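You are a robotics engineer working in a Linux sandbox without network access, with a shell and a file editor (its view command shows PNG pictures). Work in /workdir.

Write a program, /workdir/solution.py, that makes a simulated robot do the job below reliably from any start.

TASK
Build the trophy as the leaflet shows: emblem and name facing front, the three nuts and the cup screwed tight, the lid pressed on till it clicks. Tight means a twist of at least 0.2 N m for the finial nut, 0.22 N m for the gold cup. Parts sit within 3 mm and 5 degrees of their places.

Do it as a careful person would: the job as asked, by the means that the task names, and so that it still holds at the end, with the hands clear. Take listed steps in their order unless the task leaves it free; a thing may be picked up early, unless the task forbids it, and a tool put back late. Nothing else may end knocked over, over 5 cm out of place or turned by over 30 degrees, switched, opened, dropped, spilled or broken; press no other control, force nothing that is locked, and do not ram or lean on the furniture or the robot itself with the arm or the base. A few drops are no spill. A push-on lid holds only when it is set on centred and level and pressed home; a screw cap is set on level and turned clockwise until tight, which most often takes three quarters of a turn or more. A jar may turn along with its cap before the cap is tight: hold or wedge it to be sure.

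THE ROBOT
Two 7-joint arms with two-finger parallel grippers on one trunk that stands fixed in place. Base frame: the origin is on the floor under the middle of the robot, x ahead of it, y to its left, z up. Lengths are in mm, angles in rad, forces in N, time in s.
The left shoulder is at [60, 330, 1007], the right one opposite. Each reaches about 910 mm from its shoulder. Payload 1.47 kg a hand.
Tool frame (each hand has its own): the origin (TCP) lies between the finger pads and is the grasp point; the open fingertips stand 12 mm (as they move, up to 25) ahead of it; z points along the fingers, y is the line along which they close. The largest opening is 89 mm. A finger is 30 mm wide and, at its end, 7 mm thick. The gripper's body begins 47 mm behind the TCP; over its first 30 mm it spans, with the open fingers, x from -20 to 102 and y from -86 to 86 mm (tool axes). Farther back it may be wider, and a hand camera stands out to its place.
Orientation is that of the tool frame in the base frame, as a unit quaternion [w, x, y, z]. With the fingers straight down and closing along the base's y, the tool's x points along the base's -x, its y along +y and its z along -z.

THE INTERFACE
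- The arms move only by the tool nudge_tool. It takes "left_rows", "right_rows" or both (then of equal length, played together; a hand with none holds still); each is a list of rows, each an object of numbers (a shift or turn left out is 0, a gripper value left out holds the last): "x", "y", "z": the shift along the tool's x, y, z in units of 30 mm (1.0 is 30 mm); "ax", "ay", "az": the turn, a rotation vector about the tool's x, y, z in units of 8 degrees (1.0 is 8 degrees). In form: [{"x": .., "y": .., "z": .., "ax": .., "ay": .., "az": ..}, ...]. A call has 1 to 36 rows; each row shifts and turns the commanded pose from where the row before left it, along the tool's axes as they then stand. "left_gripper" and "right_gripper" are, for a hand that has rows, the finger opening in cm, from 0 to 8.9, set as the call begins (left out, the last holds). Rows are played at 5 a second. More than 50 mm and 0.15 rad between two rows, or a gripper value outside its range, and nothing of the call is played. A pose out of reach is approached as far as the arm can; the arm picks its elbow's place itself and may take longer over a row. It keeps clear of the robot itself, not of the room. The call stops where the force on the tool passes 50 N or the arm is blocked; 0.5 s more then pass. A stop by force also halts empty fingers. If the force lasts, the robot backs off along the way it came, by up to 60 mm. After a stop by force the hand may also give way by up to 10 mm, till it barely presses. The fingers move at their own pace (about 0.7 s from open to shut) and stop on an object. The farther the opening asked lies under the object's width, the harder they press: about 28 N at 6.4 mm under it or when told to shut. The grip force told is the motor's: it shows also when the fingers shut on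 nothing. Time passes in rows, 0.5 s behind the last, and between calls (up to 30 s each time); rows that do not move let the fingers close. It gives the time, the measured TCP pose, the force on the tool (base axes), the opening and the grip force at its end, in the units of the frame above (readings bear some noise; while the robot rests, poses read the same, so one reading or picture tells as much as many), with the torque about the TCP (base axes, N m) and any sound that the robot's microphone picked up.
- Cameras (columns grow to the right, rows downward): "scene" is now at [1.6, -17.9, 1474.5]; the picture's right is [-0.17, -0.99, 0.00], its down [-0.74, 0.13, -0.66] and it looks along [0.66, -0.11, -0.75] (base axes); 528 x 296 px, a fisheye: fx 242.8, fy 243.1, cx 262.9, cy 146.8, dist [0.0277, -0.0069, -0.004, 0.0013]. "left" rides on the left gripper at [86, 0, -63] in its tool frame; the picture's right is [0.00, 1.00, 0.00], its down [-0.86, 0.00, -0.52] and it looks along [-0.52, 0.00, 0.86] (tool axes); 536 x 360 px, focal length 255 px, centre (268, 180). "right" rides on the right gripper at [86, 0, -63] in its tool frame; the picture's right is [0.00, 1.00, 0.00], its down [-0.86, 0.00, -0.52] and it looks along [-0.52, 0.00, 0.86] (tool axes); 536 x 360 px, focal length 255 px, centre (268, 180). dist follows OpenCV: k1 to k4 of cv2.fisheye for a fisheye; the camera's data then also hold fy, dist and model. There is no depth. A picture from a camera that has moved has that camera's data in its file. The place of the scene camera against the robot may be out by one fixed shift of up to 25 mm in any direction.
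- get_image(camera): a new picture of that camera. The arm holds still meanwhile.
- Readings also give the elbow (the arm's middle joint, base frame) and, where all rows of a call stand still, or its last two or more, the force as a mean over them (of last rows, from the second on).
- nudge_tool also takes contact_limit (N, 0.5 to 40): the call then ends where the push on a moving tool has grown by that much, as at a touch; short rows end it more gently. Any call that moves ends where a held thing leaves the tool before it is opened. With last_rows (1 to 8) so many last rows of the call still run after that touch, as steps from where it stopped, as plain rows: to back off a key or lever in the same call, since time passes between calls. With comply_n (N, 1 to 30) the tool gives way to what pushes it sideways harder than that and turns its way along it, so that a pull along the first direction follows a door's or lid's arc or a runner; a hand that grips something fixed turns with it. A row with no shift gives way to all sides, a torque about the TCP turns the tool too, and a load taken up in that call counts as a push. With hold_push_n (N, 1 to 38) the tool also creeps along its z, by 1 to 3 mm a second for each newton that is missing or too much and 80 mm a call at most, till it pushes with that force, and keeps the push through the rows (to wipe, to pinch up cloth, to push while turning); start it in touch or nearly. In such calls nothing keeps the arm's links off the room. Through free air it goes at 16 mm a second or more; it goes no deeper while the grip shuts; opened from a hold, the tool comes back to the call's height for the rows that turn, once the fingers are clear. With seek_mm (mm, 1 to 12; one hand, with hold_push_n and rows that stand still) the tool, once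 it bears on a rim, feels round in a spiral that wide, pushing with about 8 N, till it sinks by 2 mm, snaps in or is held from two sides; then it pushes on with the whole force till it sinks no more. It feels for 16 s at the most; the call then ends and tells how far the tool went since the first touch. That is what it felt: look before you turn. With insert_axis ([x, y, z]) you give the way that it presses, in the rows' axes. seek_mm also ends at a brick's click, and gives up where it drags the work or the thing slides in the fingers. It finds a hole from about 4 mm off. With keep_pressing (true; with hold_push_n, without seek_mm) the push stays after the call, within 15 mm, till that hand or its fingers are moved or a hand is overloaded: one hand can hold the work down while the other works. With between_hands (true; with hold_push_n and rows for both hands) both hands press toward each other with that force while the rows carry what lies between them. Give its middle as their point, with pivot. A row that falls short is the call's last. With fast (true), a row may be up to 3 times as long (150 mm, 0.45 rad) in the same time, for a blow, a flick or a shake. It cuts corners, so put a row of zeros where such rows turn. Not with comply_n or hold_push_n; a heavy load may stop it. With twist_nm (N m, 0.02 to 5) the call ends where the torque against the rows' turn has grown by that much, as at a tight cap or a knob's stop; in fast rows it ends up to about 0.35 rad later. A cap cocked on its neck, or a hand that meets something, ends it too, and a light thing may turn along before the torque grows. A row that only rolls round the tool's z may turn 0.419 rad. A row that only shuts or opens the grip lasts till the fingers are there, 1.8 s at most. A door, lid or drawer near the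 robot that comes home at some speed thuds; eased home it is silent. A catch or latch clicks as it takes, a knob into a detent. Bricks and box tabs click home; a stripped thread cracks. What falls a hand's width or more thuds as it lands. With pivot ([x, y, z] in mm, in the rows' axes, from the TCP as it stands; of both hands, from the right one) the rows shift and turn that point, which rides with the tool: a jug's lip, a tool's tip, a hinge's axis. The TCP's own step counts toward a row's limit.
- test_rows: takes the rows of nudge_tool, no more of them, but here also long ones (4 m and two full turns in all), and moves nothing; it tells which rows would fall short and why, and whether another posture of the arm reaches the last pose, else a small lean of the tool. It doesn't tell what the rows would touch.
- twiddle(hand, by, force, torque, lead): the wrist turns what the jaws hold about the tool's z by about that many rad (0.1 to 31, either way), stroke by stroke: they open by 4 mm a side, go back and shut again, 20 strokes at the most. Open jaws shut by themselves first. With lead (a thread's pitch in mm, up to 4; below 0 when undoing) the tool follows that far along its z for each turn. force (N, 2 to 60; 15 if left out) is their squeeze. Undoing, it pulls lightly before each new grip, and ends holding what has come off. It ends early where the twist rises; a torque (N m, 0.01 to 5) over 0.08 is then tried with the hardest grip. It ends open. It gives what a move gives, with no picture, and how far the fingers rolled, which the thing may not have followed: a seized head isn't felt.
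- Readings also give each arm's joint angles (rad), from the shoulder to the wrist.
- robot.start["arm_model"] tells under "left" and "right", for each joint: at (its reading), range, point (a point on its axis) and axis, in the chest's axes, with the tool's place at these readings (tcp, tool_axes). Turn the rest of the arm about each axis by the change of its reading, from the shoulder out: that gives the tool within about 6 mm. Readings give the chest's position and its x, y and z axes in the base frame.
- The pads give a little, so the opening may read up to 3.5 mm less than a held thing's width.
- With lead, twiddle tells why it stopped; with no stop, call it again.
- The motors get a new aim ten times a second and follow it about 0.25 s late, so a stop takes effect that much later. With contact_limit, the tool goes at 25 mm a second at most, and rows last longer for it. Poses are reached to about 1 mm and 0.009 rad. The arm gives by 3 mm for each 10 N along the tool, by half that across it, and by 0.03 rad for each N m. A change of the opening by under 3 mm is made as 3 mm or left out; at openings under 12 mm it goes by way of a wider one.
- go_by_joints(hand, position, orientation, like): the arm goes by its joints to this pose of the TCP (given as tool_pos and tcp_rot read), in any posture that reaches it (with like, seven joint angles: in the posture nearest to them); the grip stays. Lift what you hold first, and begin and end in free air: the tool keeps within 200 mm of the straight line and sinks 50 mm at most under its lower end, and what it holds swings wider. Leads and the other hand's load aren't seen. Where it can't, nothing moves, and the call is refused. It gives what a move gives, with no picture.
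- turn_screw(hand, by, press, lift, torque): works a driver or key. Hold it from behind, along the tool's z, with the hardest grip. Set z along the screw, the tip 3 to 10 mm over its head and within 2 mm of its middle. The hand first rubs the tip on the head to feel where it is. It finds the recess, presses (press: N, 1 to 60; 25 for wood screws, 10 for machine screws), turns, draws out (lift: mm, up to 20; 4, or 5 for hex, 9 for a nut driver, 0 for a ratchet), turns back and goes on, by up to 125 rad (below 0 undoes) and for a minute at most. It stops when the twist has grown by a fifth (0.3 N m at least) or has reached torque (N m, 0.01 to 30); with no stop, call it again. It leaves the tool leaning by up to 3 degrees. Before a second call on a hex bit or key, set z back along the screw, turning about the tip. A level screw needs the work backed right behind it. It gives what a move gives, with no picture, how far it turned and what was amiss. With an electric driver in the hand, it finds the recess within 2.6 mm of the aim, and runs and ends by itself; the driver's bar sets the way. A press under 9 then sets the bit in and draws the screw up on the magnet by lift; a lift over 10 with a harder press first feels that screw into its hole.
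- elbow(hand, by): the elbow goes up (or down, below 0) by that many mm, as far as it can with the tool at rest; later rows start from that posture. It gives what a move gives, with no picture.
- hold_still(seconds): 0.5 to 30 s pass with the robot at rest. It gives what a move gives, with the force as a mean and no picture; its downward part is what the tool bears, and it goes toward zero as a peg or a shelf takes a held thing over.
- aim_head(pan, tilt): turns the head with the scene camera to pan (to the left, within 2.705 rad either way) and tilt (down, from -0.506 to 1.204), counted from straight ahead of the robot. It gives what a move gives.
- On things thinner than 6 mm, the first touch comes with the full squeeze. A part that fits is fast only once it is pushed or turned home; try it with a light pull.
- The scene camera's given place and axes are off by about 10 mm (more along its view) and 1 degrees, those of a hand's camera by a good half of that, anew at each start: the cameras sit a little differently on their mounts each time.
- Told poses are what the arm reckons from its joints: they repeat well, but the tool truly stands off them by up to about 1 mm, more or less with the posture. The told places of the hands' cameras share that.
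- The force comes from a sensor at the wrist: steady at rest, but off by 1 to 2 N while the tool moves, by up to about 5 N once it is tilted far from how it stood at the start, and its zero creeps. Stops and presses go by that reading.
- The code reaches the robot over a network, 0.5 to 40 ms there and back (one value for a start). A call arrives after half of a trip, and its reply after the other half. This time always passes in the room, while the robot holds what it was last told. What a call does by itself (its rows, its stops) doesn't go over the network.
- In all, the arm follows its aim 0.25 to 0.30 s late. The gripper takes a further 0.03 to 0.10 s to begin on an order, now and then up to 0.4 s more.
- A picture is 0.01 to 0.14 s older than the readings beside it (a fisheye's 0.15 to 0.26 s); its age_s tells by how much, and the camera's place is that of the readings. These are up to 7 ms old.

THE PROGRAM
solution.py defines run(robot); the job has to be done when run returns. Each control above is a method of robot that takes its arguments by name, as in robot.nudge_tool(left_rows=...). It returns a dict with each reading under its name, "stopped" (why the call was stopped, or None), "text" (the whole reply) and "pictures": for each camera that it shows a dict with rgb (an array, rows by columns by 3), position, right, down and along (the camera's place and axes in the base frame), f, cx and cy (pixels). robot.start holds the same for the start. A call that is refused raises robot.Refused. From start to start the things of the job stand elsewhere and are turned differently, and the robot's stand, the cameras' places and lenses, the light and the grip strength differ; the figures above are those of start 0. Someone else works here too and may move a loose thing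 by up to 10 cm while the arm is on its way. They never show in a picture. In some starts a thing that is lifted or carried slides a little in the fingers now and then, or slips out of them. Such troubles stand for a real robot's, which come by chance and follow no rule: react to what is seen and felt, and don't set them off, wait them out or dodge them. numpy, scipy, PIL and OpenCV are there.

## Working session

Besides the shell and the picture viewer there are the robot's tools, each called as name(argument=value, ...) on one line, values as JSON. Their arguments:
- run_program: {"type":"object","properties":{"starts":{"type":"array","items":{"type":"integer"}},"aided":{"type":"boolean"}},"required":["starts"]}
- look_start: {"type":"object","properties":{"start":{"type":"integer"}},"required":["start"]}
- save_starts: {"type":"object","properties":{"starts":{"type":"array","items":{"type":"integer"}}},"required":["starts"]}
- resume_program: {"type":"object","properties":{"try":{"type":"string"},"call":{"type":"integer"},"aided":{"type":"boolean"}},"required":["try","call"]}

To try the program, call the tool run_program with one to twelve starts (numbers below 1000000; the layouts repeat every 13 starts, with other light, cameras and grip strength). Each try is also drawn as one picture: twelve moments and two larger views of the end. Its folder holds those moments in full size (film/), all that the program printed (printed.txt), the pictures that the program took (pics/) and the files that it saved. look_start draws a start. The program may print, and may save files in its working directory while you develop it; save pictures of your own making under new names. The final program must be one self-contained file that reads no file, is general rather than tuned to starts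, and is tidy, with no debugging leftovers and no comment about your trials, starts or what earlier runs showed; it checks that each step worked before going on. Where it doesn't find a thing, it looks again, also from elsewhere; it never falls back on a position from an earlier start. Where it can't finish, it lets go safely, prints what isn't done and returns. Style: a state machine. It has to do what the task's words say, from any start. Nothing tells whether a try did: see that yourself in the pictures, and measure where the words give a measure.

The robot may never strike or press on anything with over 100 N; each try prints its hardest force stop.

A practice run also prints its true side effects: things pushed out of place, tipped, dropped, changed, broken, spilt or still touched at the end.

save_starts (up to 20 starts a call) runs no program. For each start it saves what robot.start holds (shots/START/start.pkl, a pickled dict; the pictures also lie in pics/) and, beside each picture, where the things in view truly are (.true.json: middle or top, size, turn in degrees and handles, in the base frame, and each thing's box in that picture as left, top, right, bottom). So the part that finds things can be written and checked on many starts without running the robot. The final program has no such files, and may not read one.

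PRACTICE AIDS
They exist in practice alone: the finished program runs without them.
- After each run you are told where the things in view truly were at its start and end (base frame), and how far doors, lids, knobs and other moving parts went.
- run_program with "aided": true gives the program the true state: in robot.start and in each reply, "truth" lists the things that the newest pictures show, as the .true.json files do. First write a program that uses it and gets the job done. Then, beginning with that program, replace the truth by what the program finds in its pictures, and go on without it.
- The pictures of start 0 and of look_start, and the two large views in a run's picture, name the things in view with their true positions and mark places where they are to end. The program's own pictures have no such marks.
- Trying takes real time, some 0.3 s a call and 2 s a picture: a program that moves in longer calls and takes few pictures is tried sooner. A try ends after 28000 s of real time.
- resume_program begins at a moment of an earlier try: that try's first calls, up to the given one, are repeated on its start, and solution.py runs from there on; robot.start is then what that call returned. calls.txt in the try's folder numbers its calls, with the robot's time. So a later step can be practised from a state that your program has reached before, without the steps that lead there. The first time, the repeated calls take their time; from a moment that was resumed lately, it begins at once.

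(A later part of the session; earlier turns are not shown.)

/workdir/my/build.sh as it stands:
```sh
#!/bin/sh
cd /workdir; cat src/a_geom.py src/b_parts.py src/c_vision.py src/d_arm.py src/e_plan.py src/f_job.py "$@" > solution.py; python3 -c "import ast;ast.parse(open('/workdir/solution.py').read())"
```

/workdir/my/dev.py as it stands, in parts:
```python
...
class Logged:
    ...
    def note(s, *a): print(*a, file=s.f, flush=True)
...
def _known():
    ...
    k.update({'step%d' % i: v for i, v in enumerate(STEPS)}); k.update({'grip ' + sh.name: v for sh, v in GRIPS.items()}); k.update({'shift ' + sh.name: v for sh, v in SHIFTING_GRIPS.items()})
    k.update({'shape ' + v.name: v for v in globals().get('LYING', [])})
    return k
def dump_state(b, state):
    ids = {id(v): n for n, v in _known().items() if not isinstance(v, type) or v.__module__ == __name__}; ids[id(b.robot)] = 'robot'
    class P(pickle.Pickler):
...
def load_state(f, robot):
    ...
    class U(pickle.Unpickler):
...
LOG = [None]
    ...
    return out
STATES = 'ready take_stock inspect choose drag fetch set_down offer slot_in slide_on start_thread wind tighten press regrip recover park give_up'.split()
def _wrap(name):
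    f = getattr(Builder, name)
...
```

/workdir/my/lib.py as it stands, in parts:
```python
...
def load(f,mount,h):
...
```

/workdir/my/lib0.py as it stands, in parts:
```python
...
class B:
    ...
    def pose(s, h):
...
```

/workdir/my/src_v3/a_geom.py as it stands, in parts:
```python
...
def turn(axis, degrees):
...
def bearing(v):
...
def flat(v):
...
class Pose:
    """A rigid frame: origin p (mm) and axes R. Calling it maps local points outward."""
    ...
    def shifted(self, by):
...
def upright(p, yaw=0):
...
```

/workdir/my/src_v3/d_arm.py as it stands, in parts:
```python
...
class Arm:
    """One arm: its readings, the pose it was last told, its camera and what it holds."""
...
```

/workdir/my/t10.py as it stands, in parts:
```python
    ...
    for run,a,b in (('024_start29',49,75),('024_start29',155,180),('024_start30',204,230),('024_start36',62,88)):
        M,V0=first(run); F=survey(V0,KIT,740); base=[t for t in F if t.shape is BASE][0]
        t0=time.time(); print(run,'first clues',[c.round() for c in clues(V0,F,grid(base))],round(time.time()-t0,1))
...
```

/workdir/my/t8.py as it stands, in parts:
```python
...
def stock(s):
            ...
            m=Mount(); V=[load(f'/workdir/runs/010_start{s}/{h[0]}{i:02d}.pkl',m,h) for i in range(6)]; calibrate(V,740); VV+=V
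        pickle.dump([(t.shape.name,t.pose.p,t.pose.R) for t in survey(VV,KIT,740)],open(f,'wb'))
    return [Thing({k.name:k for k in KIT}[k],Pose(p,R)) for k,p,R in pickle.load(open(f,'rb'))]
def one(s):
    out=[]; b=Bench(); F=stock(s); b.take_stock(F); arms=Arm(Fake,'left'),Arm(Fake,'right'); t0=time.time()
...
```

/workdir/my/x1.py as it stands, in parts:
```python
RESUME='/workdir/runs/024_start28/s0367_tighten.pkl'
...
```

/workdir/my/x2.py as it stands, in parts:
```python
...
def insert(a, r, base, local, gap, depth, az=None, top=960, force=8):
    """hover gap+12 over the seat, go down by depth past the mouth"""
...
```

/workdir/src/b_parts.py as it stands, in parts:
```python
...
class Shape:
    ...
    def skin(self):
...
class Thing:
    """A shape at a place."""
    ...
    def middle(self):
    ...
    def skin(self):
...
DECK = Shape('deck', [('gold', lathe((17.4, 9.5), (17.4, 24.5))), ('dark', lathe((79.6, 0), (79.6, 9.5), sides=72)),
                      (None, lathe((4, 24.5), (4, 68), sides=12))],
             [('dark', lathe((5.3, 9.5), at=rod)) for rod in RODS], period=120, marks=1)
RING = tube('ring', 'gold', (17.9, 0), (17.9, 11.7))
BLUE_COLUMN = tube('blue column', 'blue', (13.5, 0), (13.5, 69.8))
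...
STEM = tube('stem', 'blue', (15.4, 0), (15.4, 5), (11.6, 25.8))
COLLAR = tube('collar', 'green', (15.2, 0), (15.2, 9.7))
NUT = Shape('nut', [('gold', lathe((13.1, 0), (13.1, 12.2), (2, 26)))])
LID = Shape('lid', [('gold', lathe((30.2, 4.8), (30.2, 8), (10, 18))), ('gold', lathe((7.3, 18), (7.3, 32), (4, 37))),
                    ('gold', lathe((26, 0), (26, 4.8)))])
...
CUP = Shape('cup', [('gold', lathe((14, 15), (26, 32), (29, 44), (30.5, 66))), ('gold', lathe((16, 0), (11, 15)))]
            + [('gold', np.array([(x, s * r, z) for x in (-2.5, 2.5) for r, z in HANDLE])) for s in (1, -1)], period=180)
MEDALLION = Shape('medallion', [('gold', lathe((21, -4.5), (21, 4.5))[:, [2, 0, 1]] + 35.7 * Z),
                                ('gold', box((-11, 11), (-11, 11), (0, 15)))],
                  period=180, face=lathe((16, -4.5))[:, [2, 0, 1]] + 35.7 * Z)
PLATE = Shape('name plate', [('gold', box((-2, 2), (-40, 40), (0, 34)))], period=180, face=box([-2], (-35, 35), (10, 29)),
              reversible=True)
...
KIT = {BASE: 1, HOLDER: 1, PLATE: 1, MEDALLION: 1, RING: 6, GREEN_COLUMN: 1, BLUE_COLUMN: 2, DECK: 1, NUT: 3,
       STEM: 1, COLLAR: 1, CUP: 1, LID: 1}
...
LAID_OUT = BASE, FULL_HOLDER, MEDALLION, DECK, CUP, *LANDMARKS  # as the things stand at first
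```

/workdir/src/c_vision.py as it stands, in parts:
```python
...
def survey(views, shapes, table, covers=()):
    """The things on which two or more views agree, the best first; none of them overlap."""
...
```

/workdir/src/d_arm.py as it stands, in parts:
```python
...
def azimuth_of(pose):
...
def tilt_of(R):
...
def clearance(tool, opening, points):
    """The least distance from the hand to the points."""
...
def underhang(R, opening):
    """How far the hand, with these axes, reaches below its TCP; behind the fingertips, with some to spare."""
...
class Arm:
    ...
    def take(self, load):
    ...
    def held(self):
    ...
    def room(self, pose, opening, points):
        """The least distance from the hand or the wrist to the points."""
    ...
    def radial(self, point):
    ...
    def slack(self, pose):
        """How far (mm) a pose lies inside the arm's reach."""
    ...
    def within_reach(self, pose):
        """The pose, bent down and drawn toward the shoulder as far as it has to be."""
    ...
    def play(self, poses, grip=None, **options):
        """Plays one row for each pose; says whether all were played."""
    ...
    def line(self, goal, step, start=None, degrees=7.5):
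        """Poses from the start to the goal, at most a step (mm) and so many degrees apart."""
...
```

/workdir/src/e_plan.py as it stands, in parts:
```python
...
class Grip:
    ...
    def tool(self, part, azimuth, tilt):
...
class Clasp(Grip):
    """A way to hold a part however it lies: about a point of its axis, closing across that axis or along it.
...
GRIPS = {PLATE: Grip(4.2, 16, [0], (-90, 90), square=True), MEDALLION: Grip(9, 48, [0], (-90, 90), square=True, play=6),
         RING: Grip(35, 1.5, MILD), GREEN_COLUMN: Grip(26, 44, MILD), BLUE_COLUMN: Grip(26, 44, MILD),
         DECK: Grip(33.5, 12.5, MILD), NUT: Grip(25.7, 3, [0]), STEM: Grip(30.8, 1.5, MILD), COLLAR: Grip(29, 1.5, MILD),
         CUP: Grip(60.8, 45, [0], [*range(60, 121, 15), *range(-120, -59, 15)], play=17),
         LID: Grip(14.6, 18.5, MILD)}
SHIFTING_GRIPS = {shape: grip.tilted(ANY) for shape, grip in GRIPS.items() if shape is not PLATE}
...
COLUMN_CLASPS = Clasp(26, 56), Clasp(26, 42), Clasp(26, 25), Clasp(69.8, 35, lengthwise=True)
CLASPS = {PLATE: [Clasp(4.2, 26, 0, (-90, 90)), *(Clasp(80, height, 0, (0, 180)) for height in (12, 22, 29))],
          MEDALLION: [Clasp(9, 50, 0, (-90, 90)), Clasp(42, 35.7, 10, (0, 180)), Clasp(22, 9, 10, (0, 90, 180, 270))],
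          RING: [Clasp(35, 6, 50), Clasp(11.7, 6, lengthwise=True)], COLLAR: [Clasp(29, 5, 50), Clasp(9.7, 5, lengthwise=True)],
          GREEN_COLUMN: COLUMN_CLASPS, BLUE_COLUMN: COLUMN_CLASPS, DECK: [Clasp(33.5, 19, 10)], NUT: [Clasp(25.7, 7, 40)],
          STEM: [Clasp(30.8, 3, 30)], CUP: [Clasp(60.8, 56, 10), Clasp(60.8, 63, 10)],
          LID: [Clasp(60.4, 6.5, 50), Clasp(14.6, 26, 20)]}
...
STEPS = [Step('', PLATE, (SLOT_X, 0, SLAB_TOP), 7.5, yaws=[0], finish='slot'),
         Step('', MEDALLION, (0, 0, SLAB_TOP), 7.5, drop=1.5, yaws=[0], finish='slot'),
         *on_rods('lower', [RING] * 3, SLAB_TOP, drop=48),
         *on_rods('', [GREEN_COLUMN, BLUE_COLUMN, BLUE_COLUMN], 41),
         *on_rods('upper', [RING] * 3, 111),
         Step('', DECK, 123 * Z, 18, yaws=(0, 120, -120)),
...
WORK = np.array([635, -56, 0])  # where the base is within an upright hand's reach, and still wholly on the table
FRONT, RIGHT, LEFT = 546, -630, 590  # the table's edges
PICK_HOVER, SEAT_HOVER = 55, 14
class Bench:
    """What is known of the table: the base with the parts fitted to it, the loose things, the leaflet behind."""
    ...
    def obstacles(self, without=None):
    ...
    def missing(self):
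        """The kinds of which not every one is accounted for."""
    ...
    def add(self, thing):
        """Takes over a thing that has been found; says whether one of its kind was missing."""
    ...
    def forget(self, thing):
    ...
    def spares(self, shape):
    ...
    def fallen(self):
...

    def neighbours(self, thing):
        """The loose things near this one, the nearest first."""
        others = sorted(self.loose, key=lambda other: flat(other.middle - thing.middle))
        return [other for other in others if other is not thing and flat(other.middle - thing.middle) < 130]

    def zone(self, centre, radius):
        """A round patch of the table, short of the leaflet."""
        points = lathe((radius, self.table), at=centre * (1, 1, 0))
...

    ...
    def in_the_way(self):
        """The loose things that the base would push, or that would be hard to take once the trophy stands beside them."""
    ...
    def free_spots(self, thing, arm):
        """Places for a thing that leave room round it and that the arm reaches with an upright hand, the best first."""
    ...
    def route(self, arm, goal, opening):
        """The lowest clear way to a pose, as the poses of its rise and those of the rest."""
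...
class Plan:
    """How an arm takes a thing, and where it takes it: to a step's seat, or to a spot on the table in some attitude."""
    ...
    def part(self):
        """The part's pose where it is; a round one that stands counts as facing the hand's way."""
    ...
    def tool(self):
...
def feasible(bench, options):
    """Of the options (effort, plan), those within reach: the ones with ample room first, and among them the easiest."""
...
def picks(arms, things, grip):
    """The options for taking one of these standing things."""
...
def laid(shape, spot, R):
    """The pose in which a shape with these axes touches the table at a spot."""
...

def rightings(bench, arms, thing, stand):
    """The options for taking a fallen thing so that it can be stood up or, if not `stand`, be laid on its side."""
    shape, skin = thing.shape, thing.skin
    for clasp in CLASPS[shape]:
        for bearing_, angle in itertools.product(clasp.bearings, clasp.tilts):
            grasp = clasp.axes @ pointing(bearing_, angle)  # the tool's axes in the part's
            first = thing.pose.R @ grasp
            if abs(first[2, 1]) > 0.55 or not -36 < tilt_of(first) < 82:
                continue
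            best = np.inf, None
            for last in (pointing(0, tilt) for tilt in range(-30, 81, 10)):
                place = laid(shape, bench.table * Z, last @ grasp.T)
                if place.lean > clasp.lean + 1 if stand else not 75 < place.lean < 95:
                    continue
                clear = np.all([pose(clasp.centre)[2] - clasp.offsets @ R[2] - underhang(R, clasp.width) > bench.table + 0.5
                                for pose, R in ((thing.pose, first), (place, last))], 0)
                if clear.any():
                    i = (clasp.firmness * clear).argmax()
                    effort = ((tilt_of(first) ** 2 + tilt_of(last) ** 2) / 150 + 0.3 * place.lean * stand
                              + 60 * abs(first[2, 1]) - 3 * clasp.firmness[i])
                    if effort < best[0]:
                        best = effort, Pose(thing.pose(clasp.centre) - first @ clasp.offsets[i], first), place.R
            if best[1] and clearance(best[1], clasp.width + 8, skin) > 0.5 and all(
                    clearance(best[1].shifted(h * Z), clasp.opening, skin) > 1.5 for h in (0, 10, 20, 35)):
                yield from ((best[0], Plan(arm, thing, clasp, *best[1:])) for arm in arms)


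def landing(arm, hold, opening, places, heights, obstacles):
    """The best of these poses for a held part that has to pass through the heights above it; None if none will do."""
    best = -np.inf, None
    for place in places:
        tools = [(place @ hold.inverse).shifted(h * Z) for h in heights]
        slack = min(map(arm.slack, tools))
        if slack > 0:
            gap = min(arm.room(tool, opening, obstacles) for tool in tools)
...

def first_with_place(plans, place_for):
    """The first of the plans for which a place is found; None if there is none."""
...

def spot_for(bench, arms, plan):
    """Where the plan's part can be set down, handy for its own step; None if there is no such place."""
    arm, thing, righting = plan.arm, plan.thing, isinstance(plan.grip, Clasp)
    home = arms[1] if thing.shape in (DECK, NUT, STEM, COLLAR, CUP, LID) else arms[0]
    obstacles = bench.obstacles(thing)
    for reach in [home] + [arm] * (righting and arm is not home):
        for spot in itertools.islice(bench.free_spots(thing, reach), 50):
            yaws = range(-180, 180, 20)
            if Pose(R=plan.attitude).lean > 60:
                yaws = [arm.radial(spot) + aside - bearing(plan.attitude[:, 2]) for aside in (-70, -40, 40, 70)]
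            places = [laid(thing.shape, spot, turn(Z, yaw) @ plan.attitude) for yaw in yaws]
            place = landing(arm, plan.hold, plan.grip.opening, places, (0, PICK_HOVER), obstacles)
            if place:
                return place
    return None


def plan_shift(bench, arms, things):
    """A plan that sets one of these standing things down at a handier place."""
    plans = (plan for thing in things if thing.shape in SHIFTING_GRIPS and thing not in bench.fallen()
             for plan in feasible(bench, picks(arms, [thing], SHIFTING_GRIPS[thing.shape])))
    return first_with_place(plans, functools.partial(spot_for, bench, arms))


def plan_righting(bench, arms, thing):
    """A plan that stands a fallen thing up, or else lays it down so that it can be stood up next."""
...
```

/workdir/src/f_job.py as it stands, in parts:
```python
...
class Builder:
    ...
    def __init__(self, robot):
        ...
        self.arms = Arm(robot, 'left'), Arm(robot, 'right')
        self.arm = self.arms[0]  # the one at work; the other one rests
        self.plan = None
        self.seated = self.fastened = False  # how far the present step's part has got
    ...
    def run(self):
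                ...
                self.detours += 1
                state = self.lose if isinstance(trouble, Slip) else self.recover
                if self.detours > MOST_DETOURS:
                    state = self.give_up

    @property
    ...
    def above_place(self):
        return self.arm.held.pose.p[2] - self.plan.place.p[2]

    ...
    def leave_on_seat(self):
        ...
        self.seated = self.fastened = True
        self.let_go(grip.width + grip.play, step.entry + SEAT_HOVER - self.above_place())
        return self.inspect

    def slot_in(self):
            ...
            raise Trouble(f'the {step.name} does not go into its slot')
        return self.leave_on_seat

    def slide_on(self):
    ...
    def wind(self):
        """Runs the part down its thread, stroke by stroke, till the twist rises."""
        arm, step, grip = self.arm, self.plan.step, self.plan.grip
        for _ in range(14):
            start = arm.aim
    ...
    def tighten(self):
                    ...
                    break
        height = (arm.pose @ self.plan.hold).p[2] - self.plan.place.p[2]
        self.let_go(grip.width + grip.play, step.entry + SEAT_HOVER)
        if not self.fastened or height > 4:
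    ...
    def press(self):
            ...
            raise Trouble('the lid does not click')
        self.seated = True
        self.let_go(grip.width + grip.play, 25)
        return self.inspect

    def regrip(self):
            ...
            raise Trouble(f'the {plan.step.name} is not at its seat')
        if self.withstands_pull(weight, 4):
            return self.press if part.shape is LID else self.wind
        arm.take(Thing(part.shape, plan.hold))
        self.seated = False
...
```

```bash
cd /workdir; python3 - <<'E'
import sys; sys.path.insert(0,'my'); from ed import *
f='src/f_job.py'
sub(f,'''                state = self.lose if isinstance(trouble, Slip) else self.recover
                if self.detours > MOST_DETOURS:
                    state = self.give_up
''','''                if isinstance(trouble, Slip):
                    state = self.lose
                else:
                    state = self.recover if self.detours <= MOST_DETOURS else self.give_up
''')
sub(f,'''        if self.withstands_pull(weight, 4):
            return self.press if part.shape is LID else self.wind
''','''        if self.withstands_pull(weight, 4):
            return self.leave_on_seat if part.shape is LID else self.wind
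''')
sub(f,'''        self.let_go(grip.width + grip.play, step.entry + SEAT_HOVER - self.above_place())
''','''        self.let_go(grip.width + grip.play, step.entry + SEAT_HOVER - self.above_place())
''')
sub(f,'''        return self.arm.held.pose.p[2] - self.plan.place.p[2]''','''        arm = self.arm
        return (arm.pose @ (arm.load.pose if arm.load else self.plan.hold)).p[2] - self.plan.place.p[2]''')
sub(f,'''        height = (arm.pose @ self.plan.hold).p[2] - self.plan.place.p[2]
''','''        height = self.above_place()
''')
sub(f,'''        self.seated = True
        self.let_go(grip.width + grip.play, 25)
        return self.inspect
''','''        return self.leave_on_seat
''')
sub(f,'''        arm, step, grip = self.arm, self.plan.step, self.plan.grip
        weight = arm.force * 1''','''        arm = self.arm
        weight = arm.force * 1''')
f='my/t8.py'
cut(f,'def one(s):',None,'')
sub(f,'survey(VV,KIT,740)','survey(VV,LAID_OUT,740)')
sub(f,'for k in KIT}','for k in LAID_OUT}')
sub('my/t10.py','survey(V0,KIT,740)','survey(V0,LAID_OUT,740)')
E
cat > my/t13.py <<'E'
from lib import *; from t8 import stock
import collections
REST={NUT:[(90,0),(130,0)],BLUE_COLUMN:[(90,0)],STEM:[(100,0),(180,0)],RING:[(90,0)],LID:[(134,0)],CUP:[(75,35),(86,35),(80,0),(180,0)],MEDALLION:[(99,0),(103,90)],PLATE:[(90,0),(20,0)],DECK:[(20,0)]}
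def one(a):
    shape,(lean,roll),seed=list(REST)[a[0]],a[1],a[2]; rng=np.random.default_rng(seed); b=Bench()
    for t in stock([0,1,2,3,4,5,6,8,9,11][seed%10]): b.add(t)
    arms=Arm(Fake,'left'),Arm(Fake,'right')
    for t in b.in_the_way(): b.forget(t)
    b.base.pose=upright(WORK+740*Z)
    for st in STEPS:
        sp=b.spares(st.shape)
        if st.shape is shape: break
        b.fitted.append(st); sp and b.forget(sp[0])
    src=sp[0].pose.p if sp else WORK+(0,-200,740); sp and b.forget(sp[0])
    for _ in range(200):
        spot=src+rng.random()*0.7*(WORK+740*Z-src)+np.append(rng.normal(0,25,2),0); spot[2]=740
        t=Thing(shape,laid(shape,spot,turn(Z,rng.uniform(0,360))@turn(Y,lean)@turn(Z,roll)))
        if t.skin[:,0].min()>FRONT and cKDTree(b.obstacles()).query(t.skin)[0].min()>3 and flat(spot-WORK)>100: break
    b.loose.append(t); out=''; t0=time.process_time()
    for k in range(4):
        p=plan_righting(b,arms,t)
        if not p:
            p=plan_shift(b,arms,b.neighbours(t))
            if not p: out+='N'; break
            out+='s'; b.forget(p.thing); b.loose.append(Thing(p.thing.shape,p.place)); continue
        arm=p.arm; arm.aim=arm.pose=p.tool.shifted(40*Z); arm.opening=p.grip.width; arm.take(Thing(shape,p.hold)); b.forget(t)
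        try: b.route(arm,(p.place@p.hold.inverse).shifted(PICK_HOVER*Z),arm.opening)
        except Trouble: out+='R'; break
        arm.load=None
        if p.place.lean<60: out+='U(%d,%d,%d)'%(tilt_of(p.tool.R),round(tilt_of((p.place@p.hold.inverse).R)),round(p.place.lean)); break
        out+='L'; t=Thing(shape,p.place); b.loose.append(t)
        if not shape.period: t.pose=Pose(t.pose.p,turn(Z,bearing(t.pose.R[:,2]))@turn(Y,t.pose.lean))
    return out,time.process_time()-t0
if __name__=='__main__':
    from multiprocessing import Pool
    with Pool(2) as P:
        for i,s in enumerate(REST):
            for r in REST[s]:
                o=P.map(one,[(i,r,k) for k in range(int(sys.argv[1]))]); print(s.name,r,'max %.0fs'%max(x[1] for x in o),' '.join(x[0] for x in o),flush=True)
E
cd my; time python3 t13.py 10
```

```text
nut (90, 0) max 8s U(10,60,40) U(39,-20,30) U(0,50,40) U(-9,40,40) U(19,-30,40) LU(19,70,40) U(29,80,40) U(49,-10,30) LU(20,70,40) U(-9,40,40)
nut (130, 0) max 15s U(-10,80,40) LU(9,-30,40) U(-10,80,40) U(-20,70,40) U(-20,70,40) LU(19,-30,40) LU(20,70,40) U(-20,70,40) ssss U(-20,70,40)
blue column (90, 0) max 6s LU(-9,80,0) U(59,-30,0) LU(-19,70,0) U(-29,60,0) LU(-20,70,0) U(-19,70,0) LU(-9,80,0) U(-19,70,0) U(-9,80,0) U(-9,80,0)
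stem (100, 0) max 3s U(-1,70,30) U(-10,60,30) U(-10,60,30) U(-10,60,30) U(0,70,30) LU(10,70,30) U(-10,60,30) LU(10,70,30) LU(10,70,30) U(-10,60,30)
stem (180, 0) max 3s LU(10,70,30) LU(9,70,30) LU(-10,50,30) LU(-10,50,30) LU(9,70,30) LU(9,70,30) LU(0,60,30) LU(9,70,30) LU(9,70,30) LU(9,70,30)
ring (90, 0) max 1s U(-29,20,40) U(-9,30,50) U(29,-20,40) U(0,40,50) U(29,-20,40) U(39,-20,30) U(19,-20,50) U(-9,30,50) U(29,-20,40) U(-19,20,50)
lid (134, 0) max 3s U(-14,70,50) U(-14,70,50) U(-14,70,50) U(-14,70,50) U(-14,70,50) LU(19,-20,50) U(-34,50,50) U(-14,70,50) U(-34,50,50) U(-34,50,50)
cup (75, 35) max 4s U(16,80,10) U(16,80,10) U(6,70,10) U(34,-30,10) U(16,80,10) LU(-9,60,10) U(34,-30,10) U(-3,60,10) U(16,80,10) N
cup (86, 35) max 6s N ssss ssss U(-35,40,10) N N U(-35,40,10) N N N
cup (80, 0) max 5s N ssss ssss ssss N N sN N N N
cup (180, 0) max 5s LLU(0,80,10) LU(0,80,10) LU(-30,50,10) LU(-30,50,10) LU(-20,60,10) LLU(0,80,10) LU(-20,60,10) LU(-20,60,10) LLU(0,80,10) LLU(0,80,10)
medallion (99, 0) max 2s LU(-29,50,10) LU(-10,70,10) LU(0,70,10) ssLU(0,80,10) LU(0,80,10) ssss U(-19,70,10) LU(-10,70,10) U(-29,60,10) LU(-19,60,10)
medallion (103, 90) max 1s LU(-30,50,10) LU(-20,60,10) LLLL U(-23,70,10) LU(-20,60,10) LU(-10,70,10) U(-23,70,10) LLU(-9,70,10) U(-23,80,0) LU(-10,70,10)
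name plate (90, 0) max 3s LLLL sLLL LU(-9,70,0) LLss LLLL LLLL LLLL LLLL LU(-9,70,0) LLLL
name plate (20, 0) max 4s U(-20,0,0) U(-19,0,0) U(9,30,0) sU(10,-10,0) U(20,40,0) U(10,-10,0) ssU(10,-10,0) U(10,-10,0) U(0,20,0) U(0,20,0)
deck (20, 0) max 14s N ssss N ssN sN N ssN ssss N sN
real	3m18.529s
user	5m21.670s
sys	0m12.103s
```

```bash
cd /workdir; python3 - <<'E'
import sys; sys.path.insert(0,'my'); from ed import *
f='src/e_plan.py'
cut(f,'def rightings(','def landing(','''def rightings(bench, arms, thing, stand):
    """The options for taking a fallen thing so that it can be stood up or, if not `stand`, be laid on its side."""
    shape, points = thing.shape, thing.skin
    lying = thing.pose.lean if abs(thing.pose.lean - 90) < 20 else 90

    def passes(tool, clasp):
        return clearance(tool, clasp.width + 8, points) > 0.5 and all(
            clearance(tool.shifted(h * Z), clasp.opening, points) > 1.5 for h in (0, 10, 20, 35))

    for clasp in CLASPS[shape]:
        for aside, angle in itertools.product(clasp.bearings, clasp.tilts):
            grasp = clasp.axes @ pointing(aside, angle)  # the tool's axes in the part's
            first = thing.pose.R @ grasp
            if abs(first[2, 1]) > 0.55 or not -36 < tilt_of(first) < 82:
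                continue
            ways = {}
            for last in (pointing(0, tilt) for tilt in range(-30, 81, 10)):
                place = laid(shape, bench.table * Z, last @ grasp.T)
                if place.lean > clasp.lean + 1 if stand else abs(place.lean - lying) > 6:
                    continue
                effort = (tilt_of(first) ** 2 + tilt_of(last) ** 2) / 150 + 0.3 * place.lean * stand + 60 * abs(first[2, 1])
                lowest = np.min([pose(clasp.centre)[2] - clasp.offsets @ R[2] - underhang(R, clasp.width)
                                 for pose, R in ((thing.pose, first), (place, last))], 0)
                for i in np.flatnonzero(lowest > bench.table + 0.4):
                    way = effort - 3 * clasp.firmness[i], i, place.R
                    ways[clasp.offsets[i, 0]] = min(way, ways.get(clasp.offsets[i, 0], way), key=lambda w: w[0])
            for effort, i, attitude in sorted(ways.values(), key=lambda w: w[0]):
                tool = Pose(thing.pose(clasp.centre) - first @ clasp.offsets[i], first)
                if passes(tool, clasp):
                    yield from ((effort, Plan(arm, thing, clasp, tool, attitude)) for arm in arms)
                    break


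''')
sub(f,'for height in (12, 22, 29)','for height in (20, 32)')
sub(f,'DECK: [Clasp(33.5, 19, 10)]','DECK: [Clasp(33.5, 22.5, 10)]')
sub(f,'Clasp(60.8, 63, 10)','Clasp(60.8, 64.5, 10)')
cut(f,'    def neighbours(self, thing):','    def zone(','''    def neighbours(self, thing):
        """The loose things that stand close to this one, the nearest first."""
        tree = cKDTree(thing.skin[:, :2])
        gaps = {other: tree.query(other.skin[:, :2])[0].min() for other in self.loose if other is not thing}
        return sorted((other for other in gaps if gaps[other] < 40), key=gaps.get)

''')
f='my/t13.py'
sub(f,'''        if not shape.period: t.pose=Pose(t.pose.p,turn(Z,bearing(t.pose.R[:,2]))@turn(Y,t.pose.lean))''','''        l,r=(lean,roll) if 70<lean<110 else REST[shape][0]; t.pose=laid(shape,t.middle*(1,1,0)+740*Z,turn(Z,bearing(t.pose.R[:,2]))@turn(Y,l)@turn(Z,r))''')
sub(f,'''            for r in REST[s]:''','''            for r in REST[s] if s.name.split()[-1] in sys.argv[2:] or len(sys.argv)<3 else []:''')
E
cd my; time python3 t13.py 10 cup plate deck medallion
```

```text
cup (75, 35) max 7s U(15,80,10) U(5,70,10) U(6,70,10) U(34,-30,10) U(15,80,10) LU(-14,50,10) U(34,-30,10) U(-14,50,10) U(16,80,10) U(-24,40,10)
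cup (86, 35) max 8s LU(4,80,10) LU(-5,70,10) U(4,80,10) U(-25,50,10) U(4,80,10) LU(-5,70,10) U(-35,40,10) U(-15,60,10) LU(-15,60,10) U(-35,40,10)
cup (80, 0) max 8s N U(1,70,10) U(11,80,10) U(-9,60,10) N LU(-19,50,10) U(-9,60,10) U(-9,60,10) U(11,80,10) U(-29,40,10)
cup (180, 0) max 3s LU(-4,60,10) LU(-14,50,10) LU(-14,50,10) LU(-14,50,10) LU(-14,50,10) LU(-4,60,10) LU(-14,50,10) LU(-14,50,10) LU(-4,60,10) LU(-4,60,10)
medallion (99, 0) max 3s LU(-29,60,10) sU(-9,80,10) LLLL LLLL LU(-19,70,10) LLLL U(-19,70,10) sU(-29,60,10) U(-29,60,10) LU(-9,80,10)
medallion (103, 90) max 1s LLU(-33,60,10) LU(-23,70,10) LLLL U(-23,70,10) LU(-23,70,10) LLLL U(-23,70,10) U(-23,70,10) U(-23,70,10) LLU(-23,70,10)
name plate (90, 0) max 1s U(-19,70,0) sU(-19,70,0) LU(-19,70,0) LU(-19,70,0) U(-19,70,0) LLU(-29,60,0) LU(-19,70,0) U(-29,60,0) U(-19,70,0) LLU(-29,60,0)
name plate (20, 0) max 1s U(-10,10,0) U(-10,10,0) U(0,20,0) U(0,0,0) U(10,-10,0) U(10,-10,0) U(29,30,0) U(10,-10,0) U(0,-20,0) U(0,20,0)
deck (20, 0) max 33s U(10,-10,0) U(10,-10,0) U(10,-10,0) ssN U(10,-10,0) N U(29,10,0) U(-10,10,0) U(12,20,10) U(0,20,0)
real	2m9.669s
user	3m42.472s
sys	0m2.494s
```

```bash
cd /workdir; python3 - <<'E'
import sys; sys.path.insert(0,'my'); from ed import *
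f='src/e_plan.py'
sub(f,'''            if Pose(R=plan.attitude).lean > 60:
                yaws = [arm.radial(spot) + aside - bearing(plan.attitude[:, 2]) for aside in (-70, -40, 40, 70)]
''','''            if Pose(R=plan.attitude).lean > 60:  # its top points to where a hand can lean over to take it next
                hands = [Pose(spot + 25 * Z, pointing(reach.radial(spot) + aside, -30)) for aside in (-100, -70, -40, 40, 70, 100)]
                yaws = [azimuth_of(hand) - bearing(plan.attitude[:, 2]) for hand in hands
                        if reach.slack(hand.shifted(70 * Z)) > 5 and reach.room(hand, 89, obstacles) > 10]
''')
E
cd my; time python3 t13.py 10 plate medallion nut column
```

```text
nut (90, 0) max 8s U(10,60,40) U(39,-20,30) U(0,50,40) U(-9,40,40) U(19,-30,40) LU(-9,40,40) U(29,80,40) U(49,-10,30) LU(-9,40,40) U(-9,40,40)
nut (130, 0) max 7s U(-10,80,40) LU(-9,40,40) U(-10,80,40) U(-20,70,40) U(-20,70,40) N LU(39,-10,40) U(-20,70,40) N U(-20,70,40)
blue column (90, 0) max 6s LU(-29,60,0) U(59,-30,0) LU(-29,60,0) U(-29,60,0) LU(59,-30,0) U(-9,80,0) LU(-29,60,0) U(-19,70,0) U(-9,80,0) U(-9,80,0)
medallion (99, 0) max 1s LU(-29,60,10) sU(-9,80,10) LU(-29,60,10) LU(-29,60,10) LU(-29,60,10) LU(-29,60,10) U(-19,70,10) sU(-29,60,10) U(-29,60,10) LU(-19,70,10)
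medallion (103, 90) max 2s LU(-33,60,10) LU(63,-30,10) LU(63,-30,10) U(-23,70,10) LU(-33,60,10) LU(-33,60,10) U(-23,70,10) U(-23,70,10) U(-23,70,10) LU(-33,60,10)
name plate (90, 0) max 1s U(-19,70,0) sU(-19,70,0) LU(59,-30,0) LU(59,-30,0) U(-19,70,0) LU(-29,60,0) LU(59,-30,0) U(-29,60,0) U(-19,70,0) LU(-29,60,0)
name plate (20, 0) max 1s U(-10,10,0) U(-10,10,0) U(0,20,0) U(0,0,0) U(10,-10,0) U(10,-10,0) U(29,30,0) U(10,-10,0) U(0,-20,0) U(0,20,0)
real	0m59.453s
user	1m36.414s
sys	0m6.116s
```

```bash
cd /workdir/my; cat > t14.py <<'E'
import t13; from lib import *
import lib
_p=t13.plan_righting
def pr(b,arms,t):
    p=_p(b,arms,t)
    if not p:
        print('at',t.middle.round(),'top->',round(bearing(t.pose.R[:,2])))
        for stand in (True,False):
            o=list(rightings(b,arms,t,stand)); ob=b.obstacles(t); r=[(min(q.arm.room(q.tool.shifted(h*Z),q.grip.opening,ob) for h in(0,28,55)),min(q.arm.slack(q.tool),q.arm.slack(q.tool.shifted(55*Z)))) for _,q in o]
            print(stand,len(o),'reach',sum(s>1 for g,s in r),'best gap',max([g for g,s in r if s>1],default=None),'feasible',len(list(feasible(b,o))))
    return p
t13.plan_righting=pr
for k in (5,8): print(t13.one((0,(130,0),k)))
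E
python3 t14.py
```

```text
at [ 605. -156.  750.] top-> 103
True 28 reach 16 best gap -23.880696592006416 feasible 0
False 184 reach 78 best gap 6.558219101665038 feasible 2
('N', 18.891397194)
at [ 630. -158.  750.] top-> 134
True 28 reach 8 best gap -22.226574464284226 feasible 0
False 184 reach 66 best gap -1.2139384377770668 feasible 0
('N', 14.659538830999999)
```

```bash
cd /workdir; python3 - <<'E'
import sys; sys.path.insert(0,'my'); from ed import *
f='src/e_plan.py'
cut(f,'def spot_for(','def plan_shift(','''def spot_for(bench, arms, plan):
    """Where the plan's part can be set down, handy for what is to be done with it next; None if there is no such place."""
    arm, thing, obstacles = plan.arm, plan.thing, bench.obstacles(plan.thing)
    home = arms[1] if thing.shape in (DECK, NUT, STEM, COLLAR, CUP, LID) else arms[0]

    def any_way(spot, user):
        return range(-180, 180, 20)

    def top_aside(spot, user):  # the top of a lying part points to where a hand can lean over to take it
        hands = [Pose(spot + 25 * Z, pointing(user.radial(spot) + aside, -30)) for aside in (-100, -70, -40, 40, 70, 100)]
        return [azimuth_of(hand) - bearing(plan.attitude[:, 2]) for hand in hands
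                if user.slack(hand.shifted(70 * Z)) > 5 and user.room(hand, 89, obstacles) > 10]

    users = [home] + [arm] * (isinstance(plan.grip, Clasp) and arm is not home)
    for yaws, user in itertools.product([top_aside] * (Pose(R=plan.attitude).lean > 60) + [any_way], users):
        for spot in itertools.islice(bench.free_spots(thing, user), 50):
            places = [laid(thing.shape, spot, turn(Z, yaw) @ plan.attitude) for yaw in yaws(spot, user)]
            place = landing(arm, plan.hold, plan.grip.opening, places, (0, PICK_HOVER), obstacles)
            if place:
                return place
    return None


''')
f='my/dev.py'
cut(f,"    k.update({'shape '","    return k\n","")
sub(f,"regrip recover","regrip lose recover")
cut(f,"def _wrap(name):",None,'''def desc(t): return '%s %s lean %.0f top>%.0f yaw %.0f' % (t.shape.name, t.middle.round(1), t.pose.lean, bearing(t.pose.R[:, 2]), t.pose.yaw)
def near(p, d=25): return [(o['name'], o['centre'], o['yaw'], o['tilt']) for o in (LOG[0].truth or []) if np.linalg.norm(np.array(o['centre']) - p) < d][:1] or ''
_examine = examine
def examine(views, spot, shapes, known, table):
    t = _examine(views, spot, shapes, known, table)
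    LOG[0].note('    examine', spot.round(), [s.name for s in shapes], '->', t and desc(t), near(t.middle if t else spot)); return t
def _wrap(name):
    f = getattr(Builder, name)
    def g(self):
        r = self.robot; p = self.plan
        if name in ('choose', 'recover', 'lose', 'offer', 'inspect', 'tighten', 'take_stock'): dump_state(self, name)
        if name in ('choose', 'take_stock') and (time.time() - T0 > LIMIT or r.troubles > TROUBLES): r.note('!! CAPPED'); print('CAPPED'); return None
        extra = ''
        if name == 'fetch':
            g_ = p.place @ p.hold.inverse
            extra = '%s %s | w %.1f az %.0f tilt %.0f -> %s' % (p.arm.name, desc(p.thing), p.grip.width, azimuth_of(p.tool), tilt_of(p.tool.R), p.step.name if p.step else '%s az %.0f tilt %.0f lean %.0f hold %s' % (p.place.p[:2].round(), azimuth_of(g_), tilt_of(g_.R), p.place.lean, p.hold(getattr(p.grip, 'centre', 0 * Z)).round(1)))
        r.note('==', name, '[%d]' % len(self.bench.fitted), extra, '' if name not in ('choose',) else 'real %.0f' % (time.time() - T0))
        if name == 'choose' and HOOK: 
            alt = HOOK(self)
            if alt is not True: return alt
        try: nxt = f(self)
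        except Trouble as e: r.troubles += 1; r.note('!! TROUBLE', e); raise
        if name == 'take_stock': r.note('   stock', self.bench.table, len(self.bench.loose), 'fallen', [desc(t) for t in self.bench.fallen()], 'missing', [k.name for k in self.bench.missing()])
        return nxt
    setattr(Builder, name, g)
for _n in STATES:
    if hasattr(Builder, _n): _wrap(_n)
T0 = time.time(); HOOK = None; RESUME = None; LIMIT = 7000; TROUBLES = 10
def run(robot):
    r = LOG[0] = Logged(robot); r.troubles = 0; b = Builder(r)
    if RESUME:
        r.n, name, d = load_state(RESUME, r); b.__dict__.update(d); b.ready = getattr(b, name)
    try: b.run()
    except Exception:
        import traceback; r.note('!! CRASH', traceback.format_exc()); raise
    r.note('END real %.0f cpu %.0f' % (time.time() - T0, time.process_time()))
''')
E
cat > my/drop.py <<'E'
# own drops: take a part, hold it aslant over a free spot, open the fingers
LIMIT = 1500; TROUBLES = 8
def print(*a): LOG[0].note('   print', *a)
def HOOK(b):
    bench = b.bench
    if not hasattr(b, 'todo'):
        b.seed = int(abs(b.robot.start['left_tool_pos'][0] * 10 + b.robot.start['right_tool_pos'][1] * 10)); b.rng = np.random.default_rng(b.seed)
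        b.todo = list(b.rng.permutation(DROPS)); b.tries = 0
    if bench.fallen():
        b.tries += 1
        if b.tries < 5: return True
        b.robot.note('!! NOT RIGHTED', [desc(t) for t in bench.fallen()]); return None
    b.tries = 0
    while b.todo:
        name = b.todo.pop(0); things = [t for t in bench.loose if t.shape.name == name]
        if not things: b.robot.note('!! LOST', name); continue
        shape = things[0].shape; grip = SHIFTING_GRIPS.get(shape, GRIPS[shape])
        b.plan = plan = first_with_place(feasible(bench, picks(b.arms, things, grip)), functools.partial(spot_for, bench, b.arms))
        if not plan: continue
        b.robot.note('#### DROP', name); bench.passing = []
        b.fetch(); arm = b.arm
        spot = plan.place.p.copy(); spot[0] = max(spot[0], 640)
        tool = (plan.place @ plan.hold.inverse).shifted(spot - plan.place.p + 90 * Z)
        b.travel(arm.within_reach(tool))
        lean = turn(turn(Z, arm.radial(spot) + b.rng.choice([-1, 1]) * b.rng.uniform(0, 60) + b.rng.choice([0, 180])) @ X, SLANT.get(name, 50))
        goal = arm.within_reach(Pose(arm.aim.p, lean @ arm.aim.R))
        arm.play(arm.line(goal, 20))
        b.let_go(89, 20); b.fresh = False
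        return b.take_stock
    return None
SLANT = {'blue column': 30, 'green column': 30, 'name plate': 25, 'medallion': 35, 'deck': 15, 'nut': 62, 'stem': 60, 'lid': 62}
DROPS = ['nut', 'blue column', 'name plate', 'medallion', 'cup', 'stem']
E
my/build.sh my/dev.py my/drop.py
```

```text
(no output)
```

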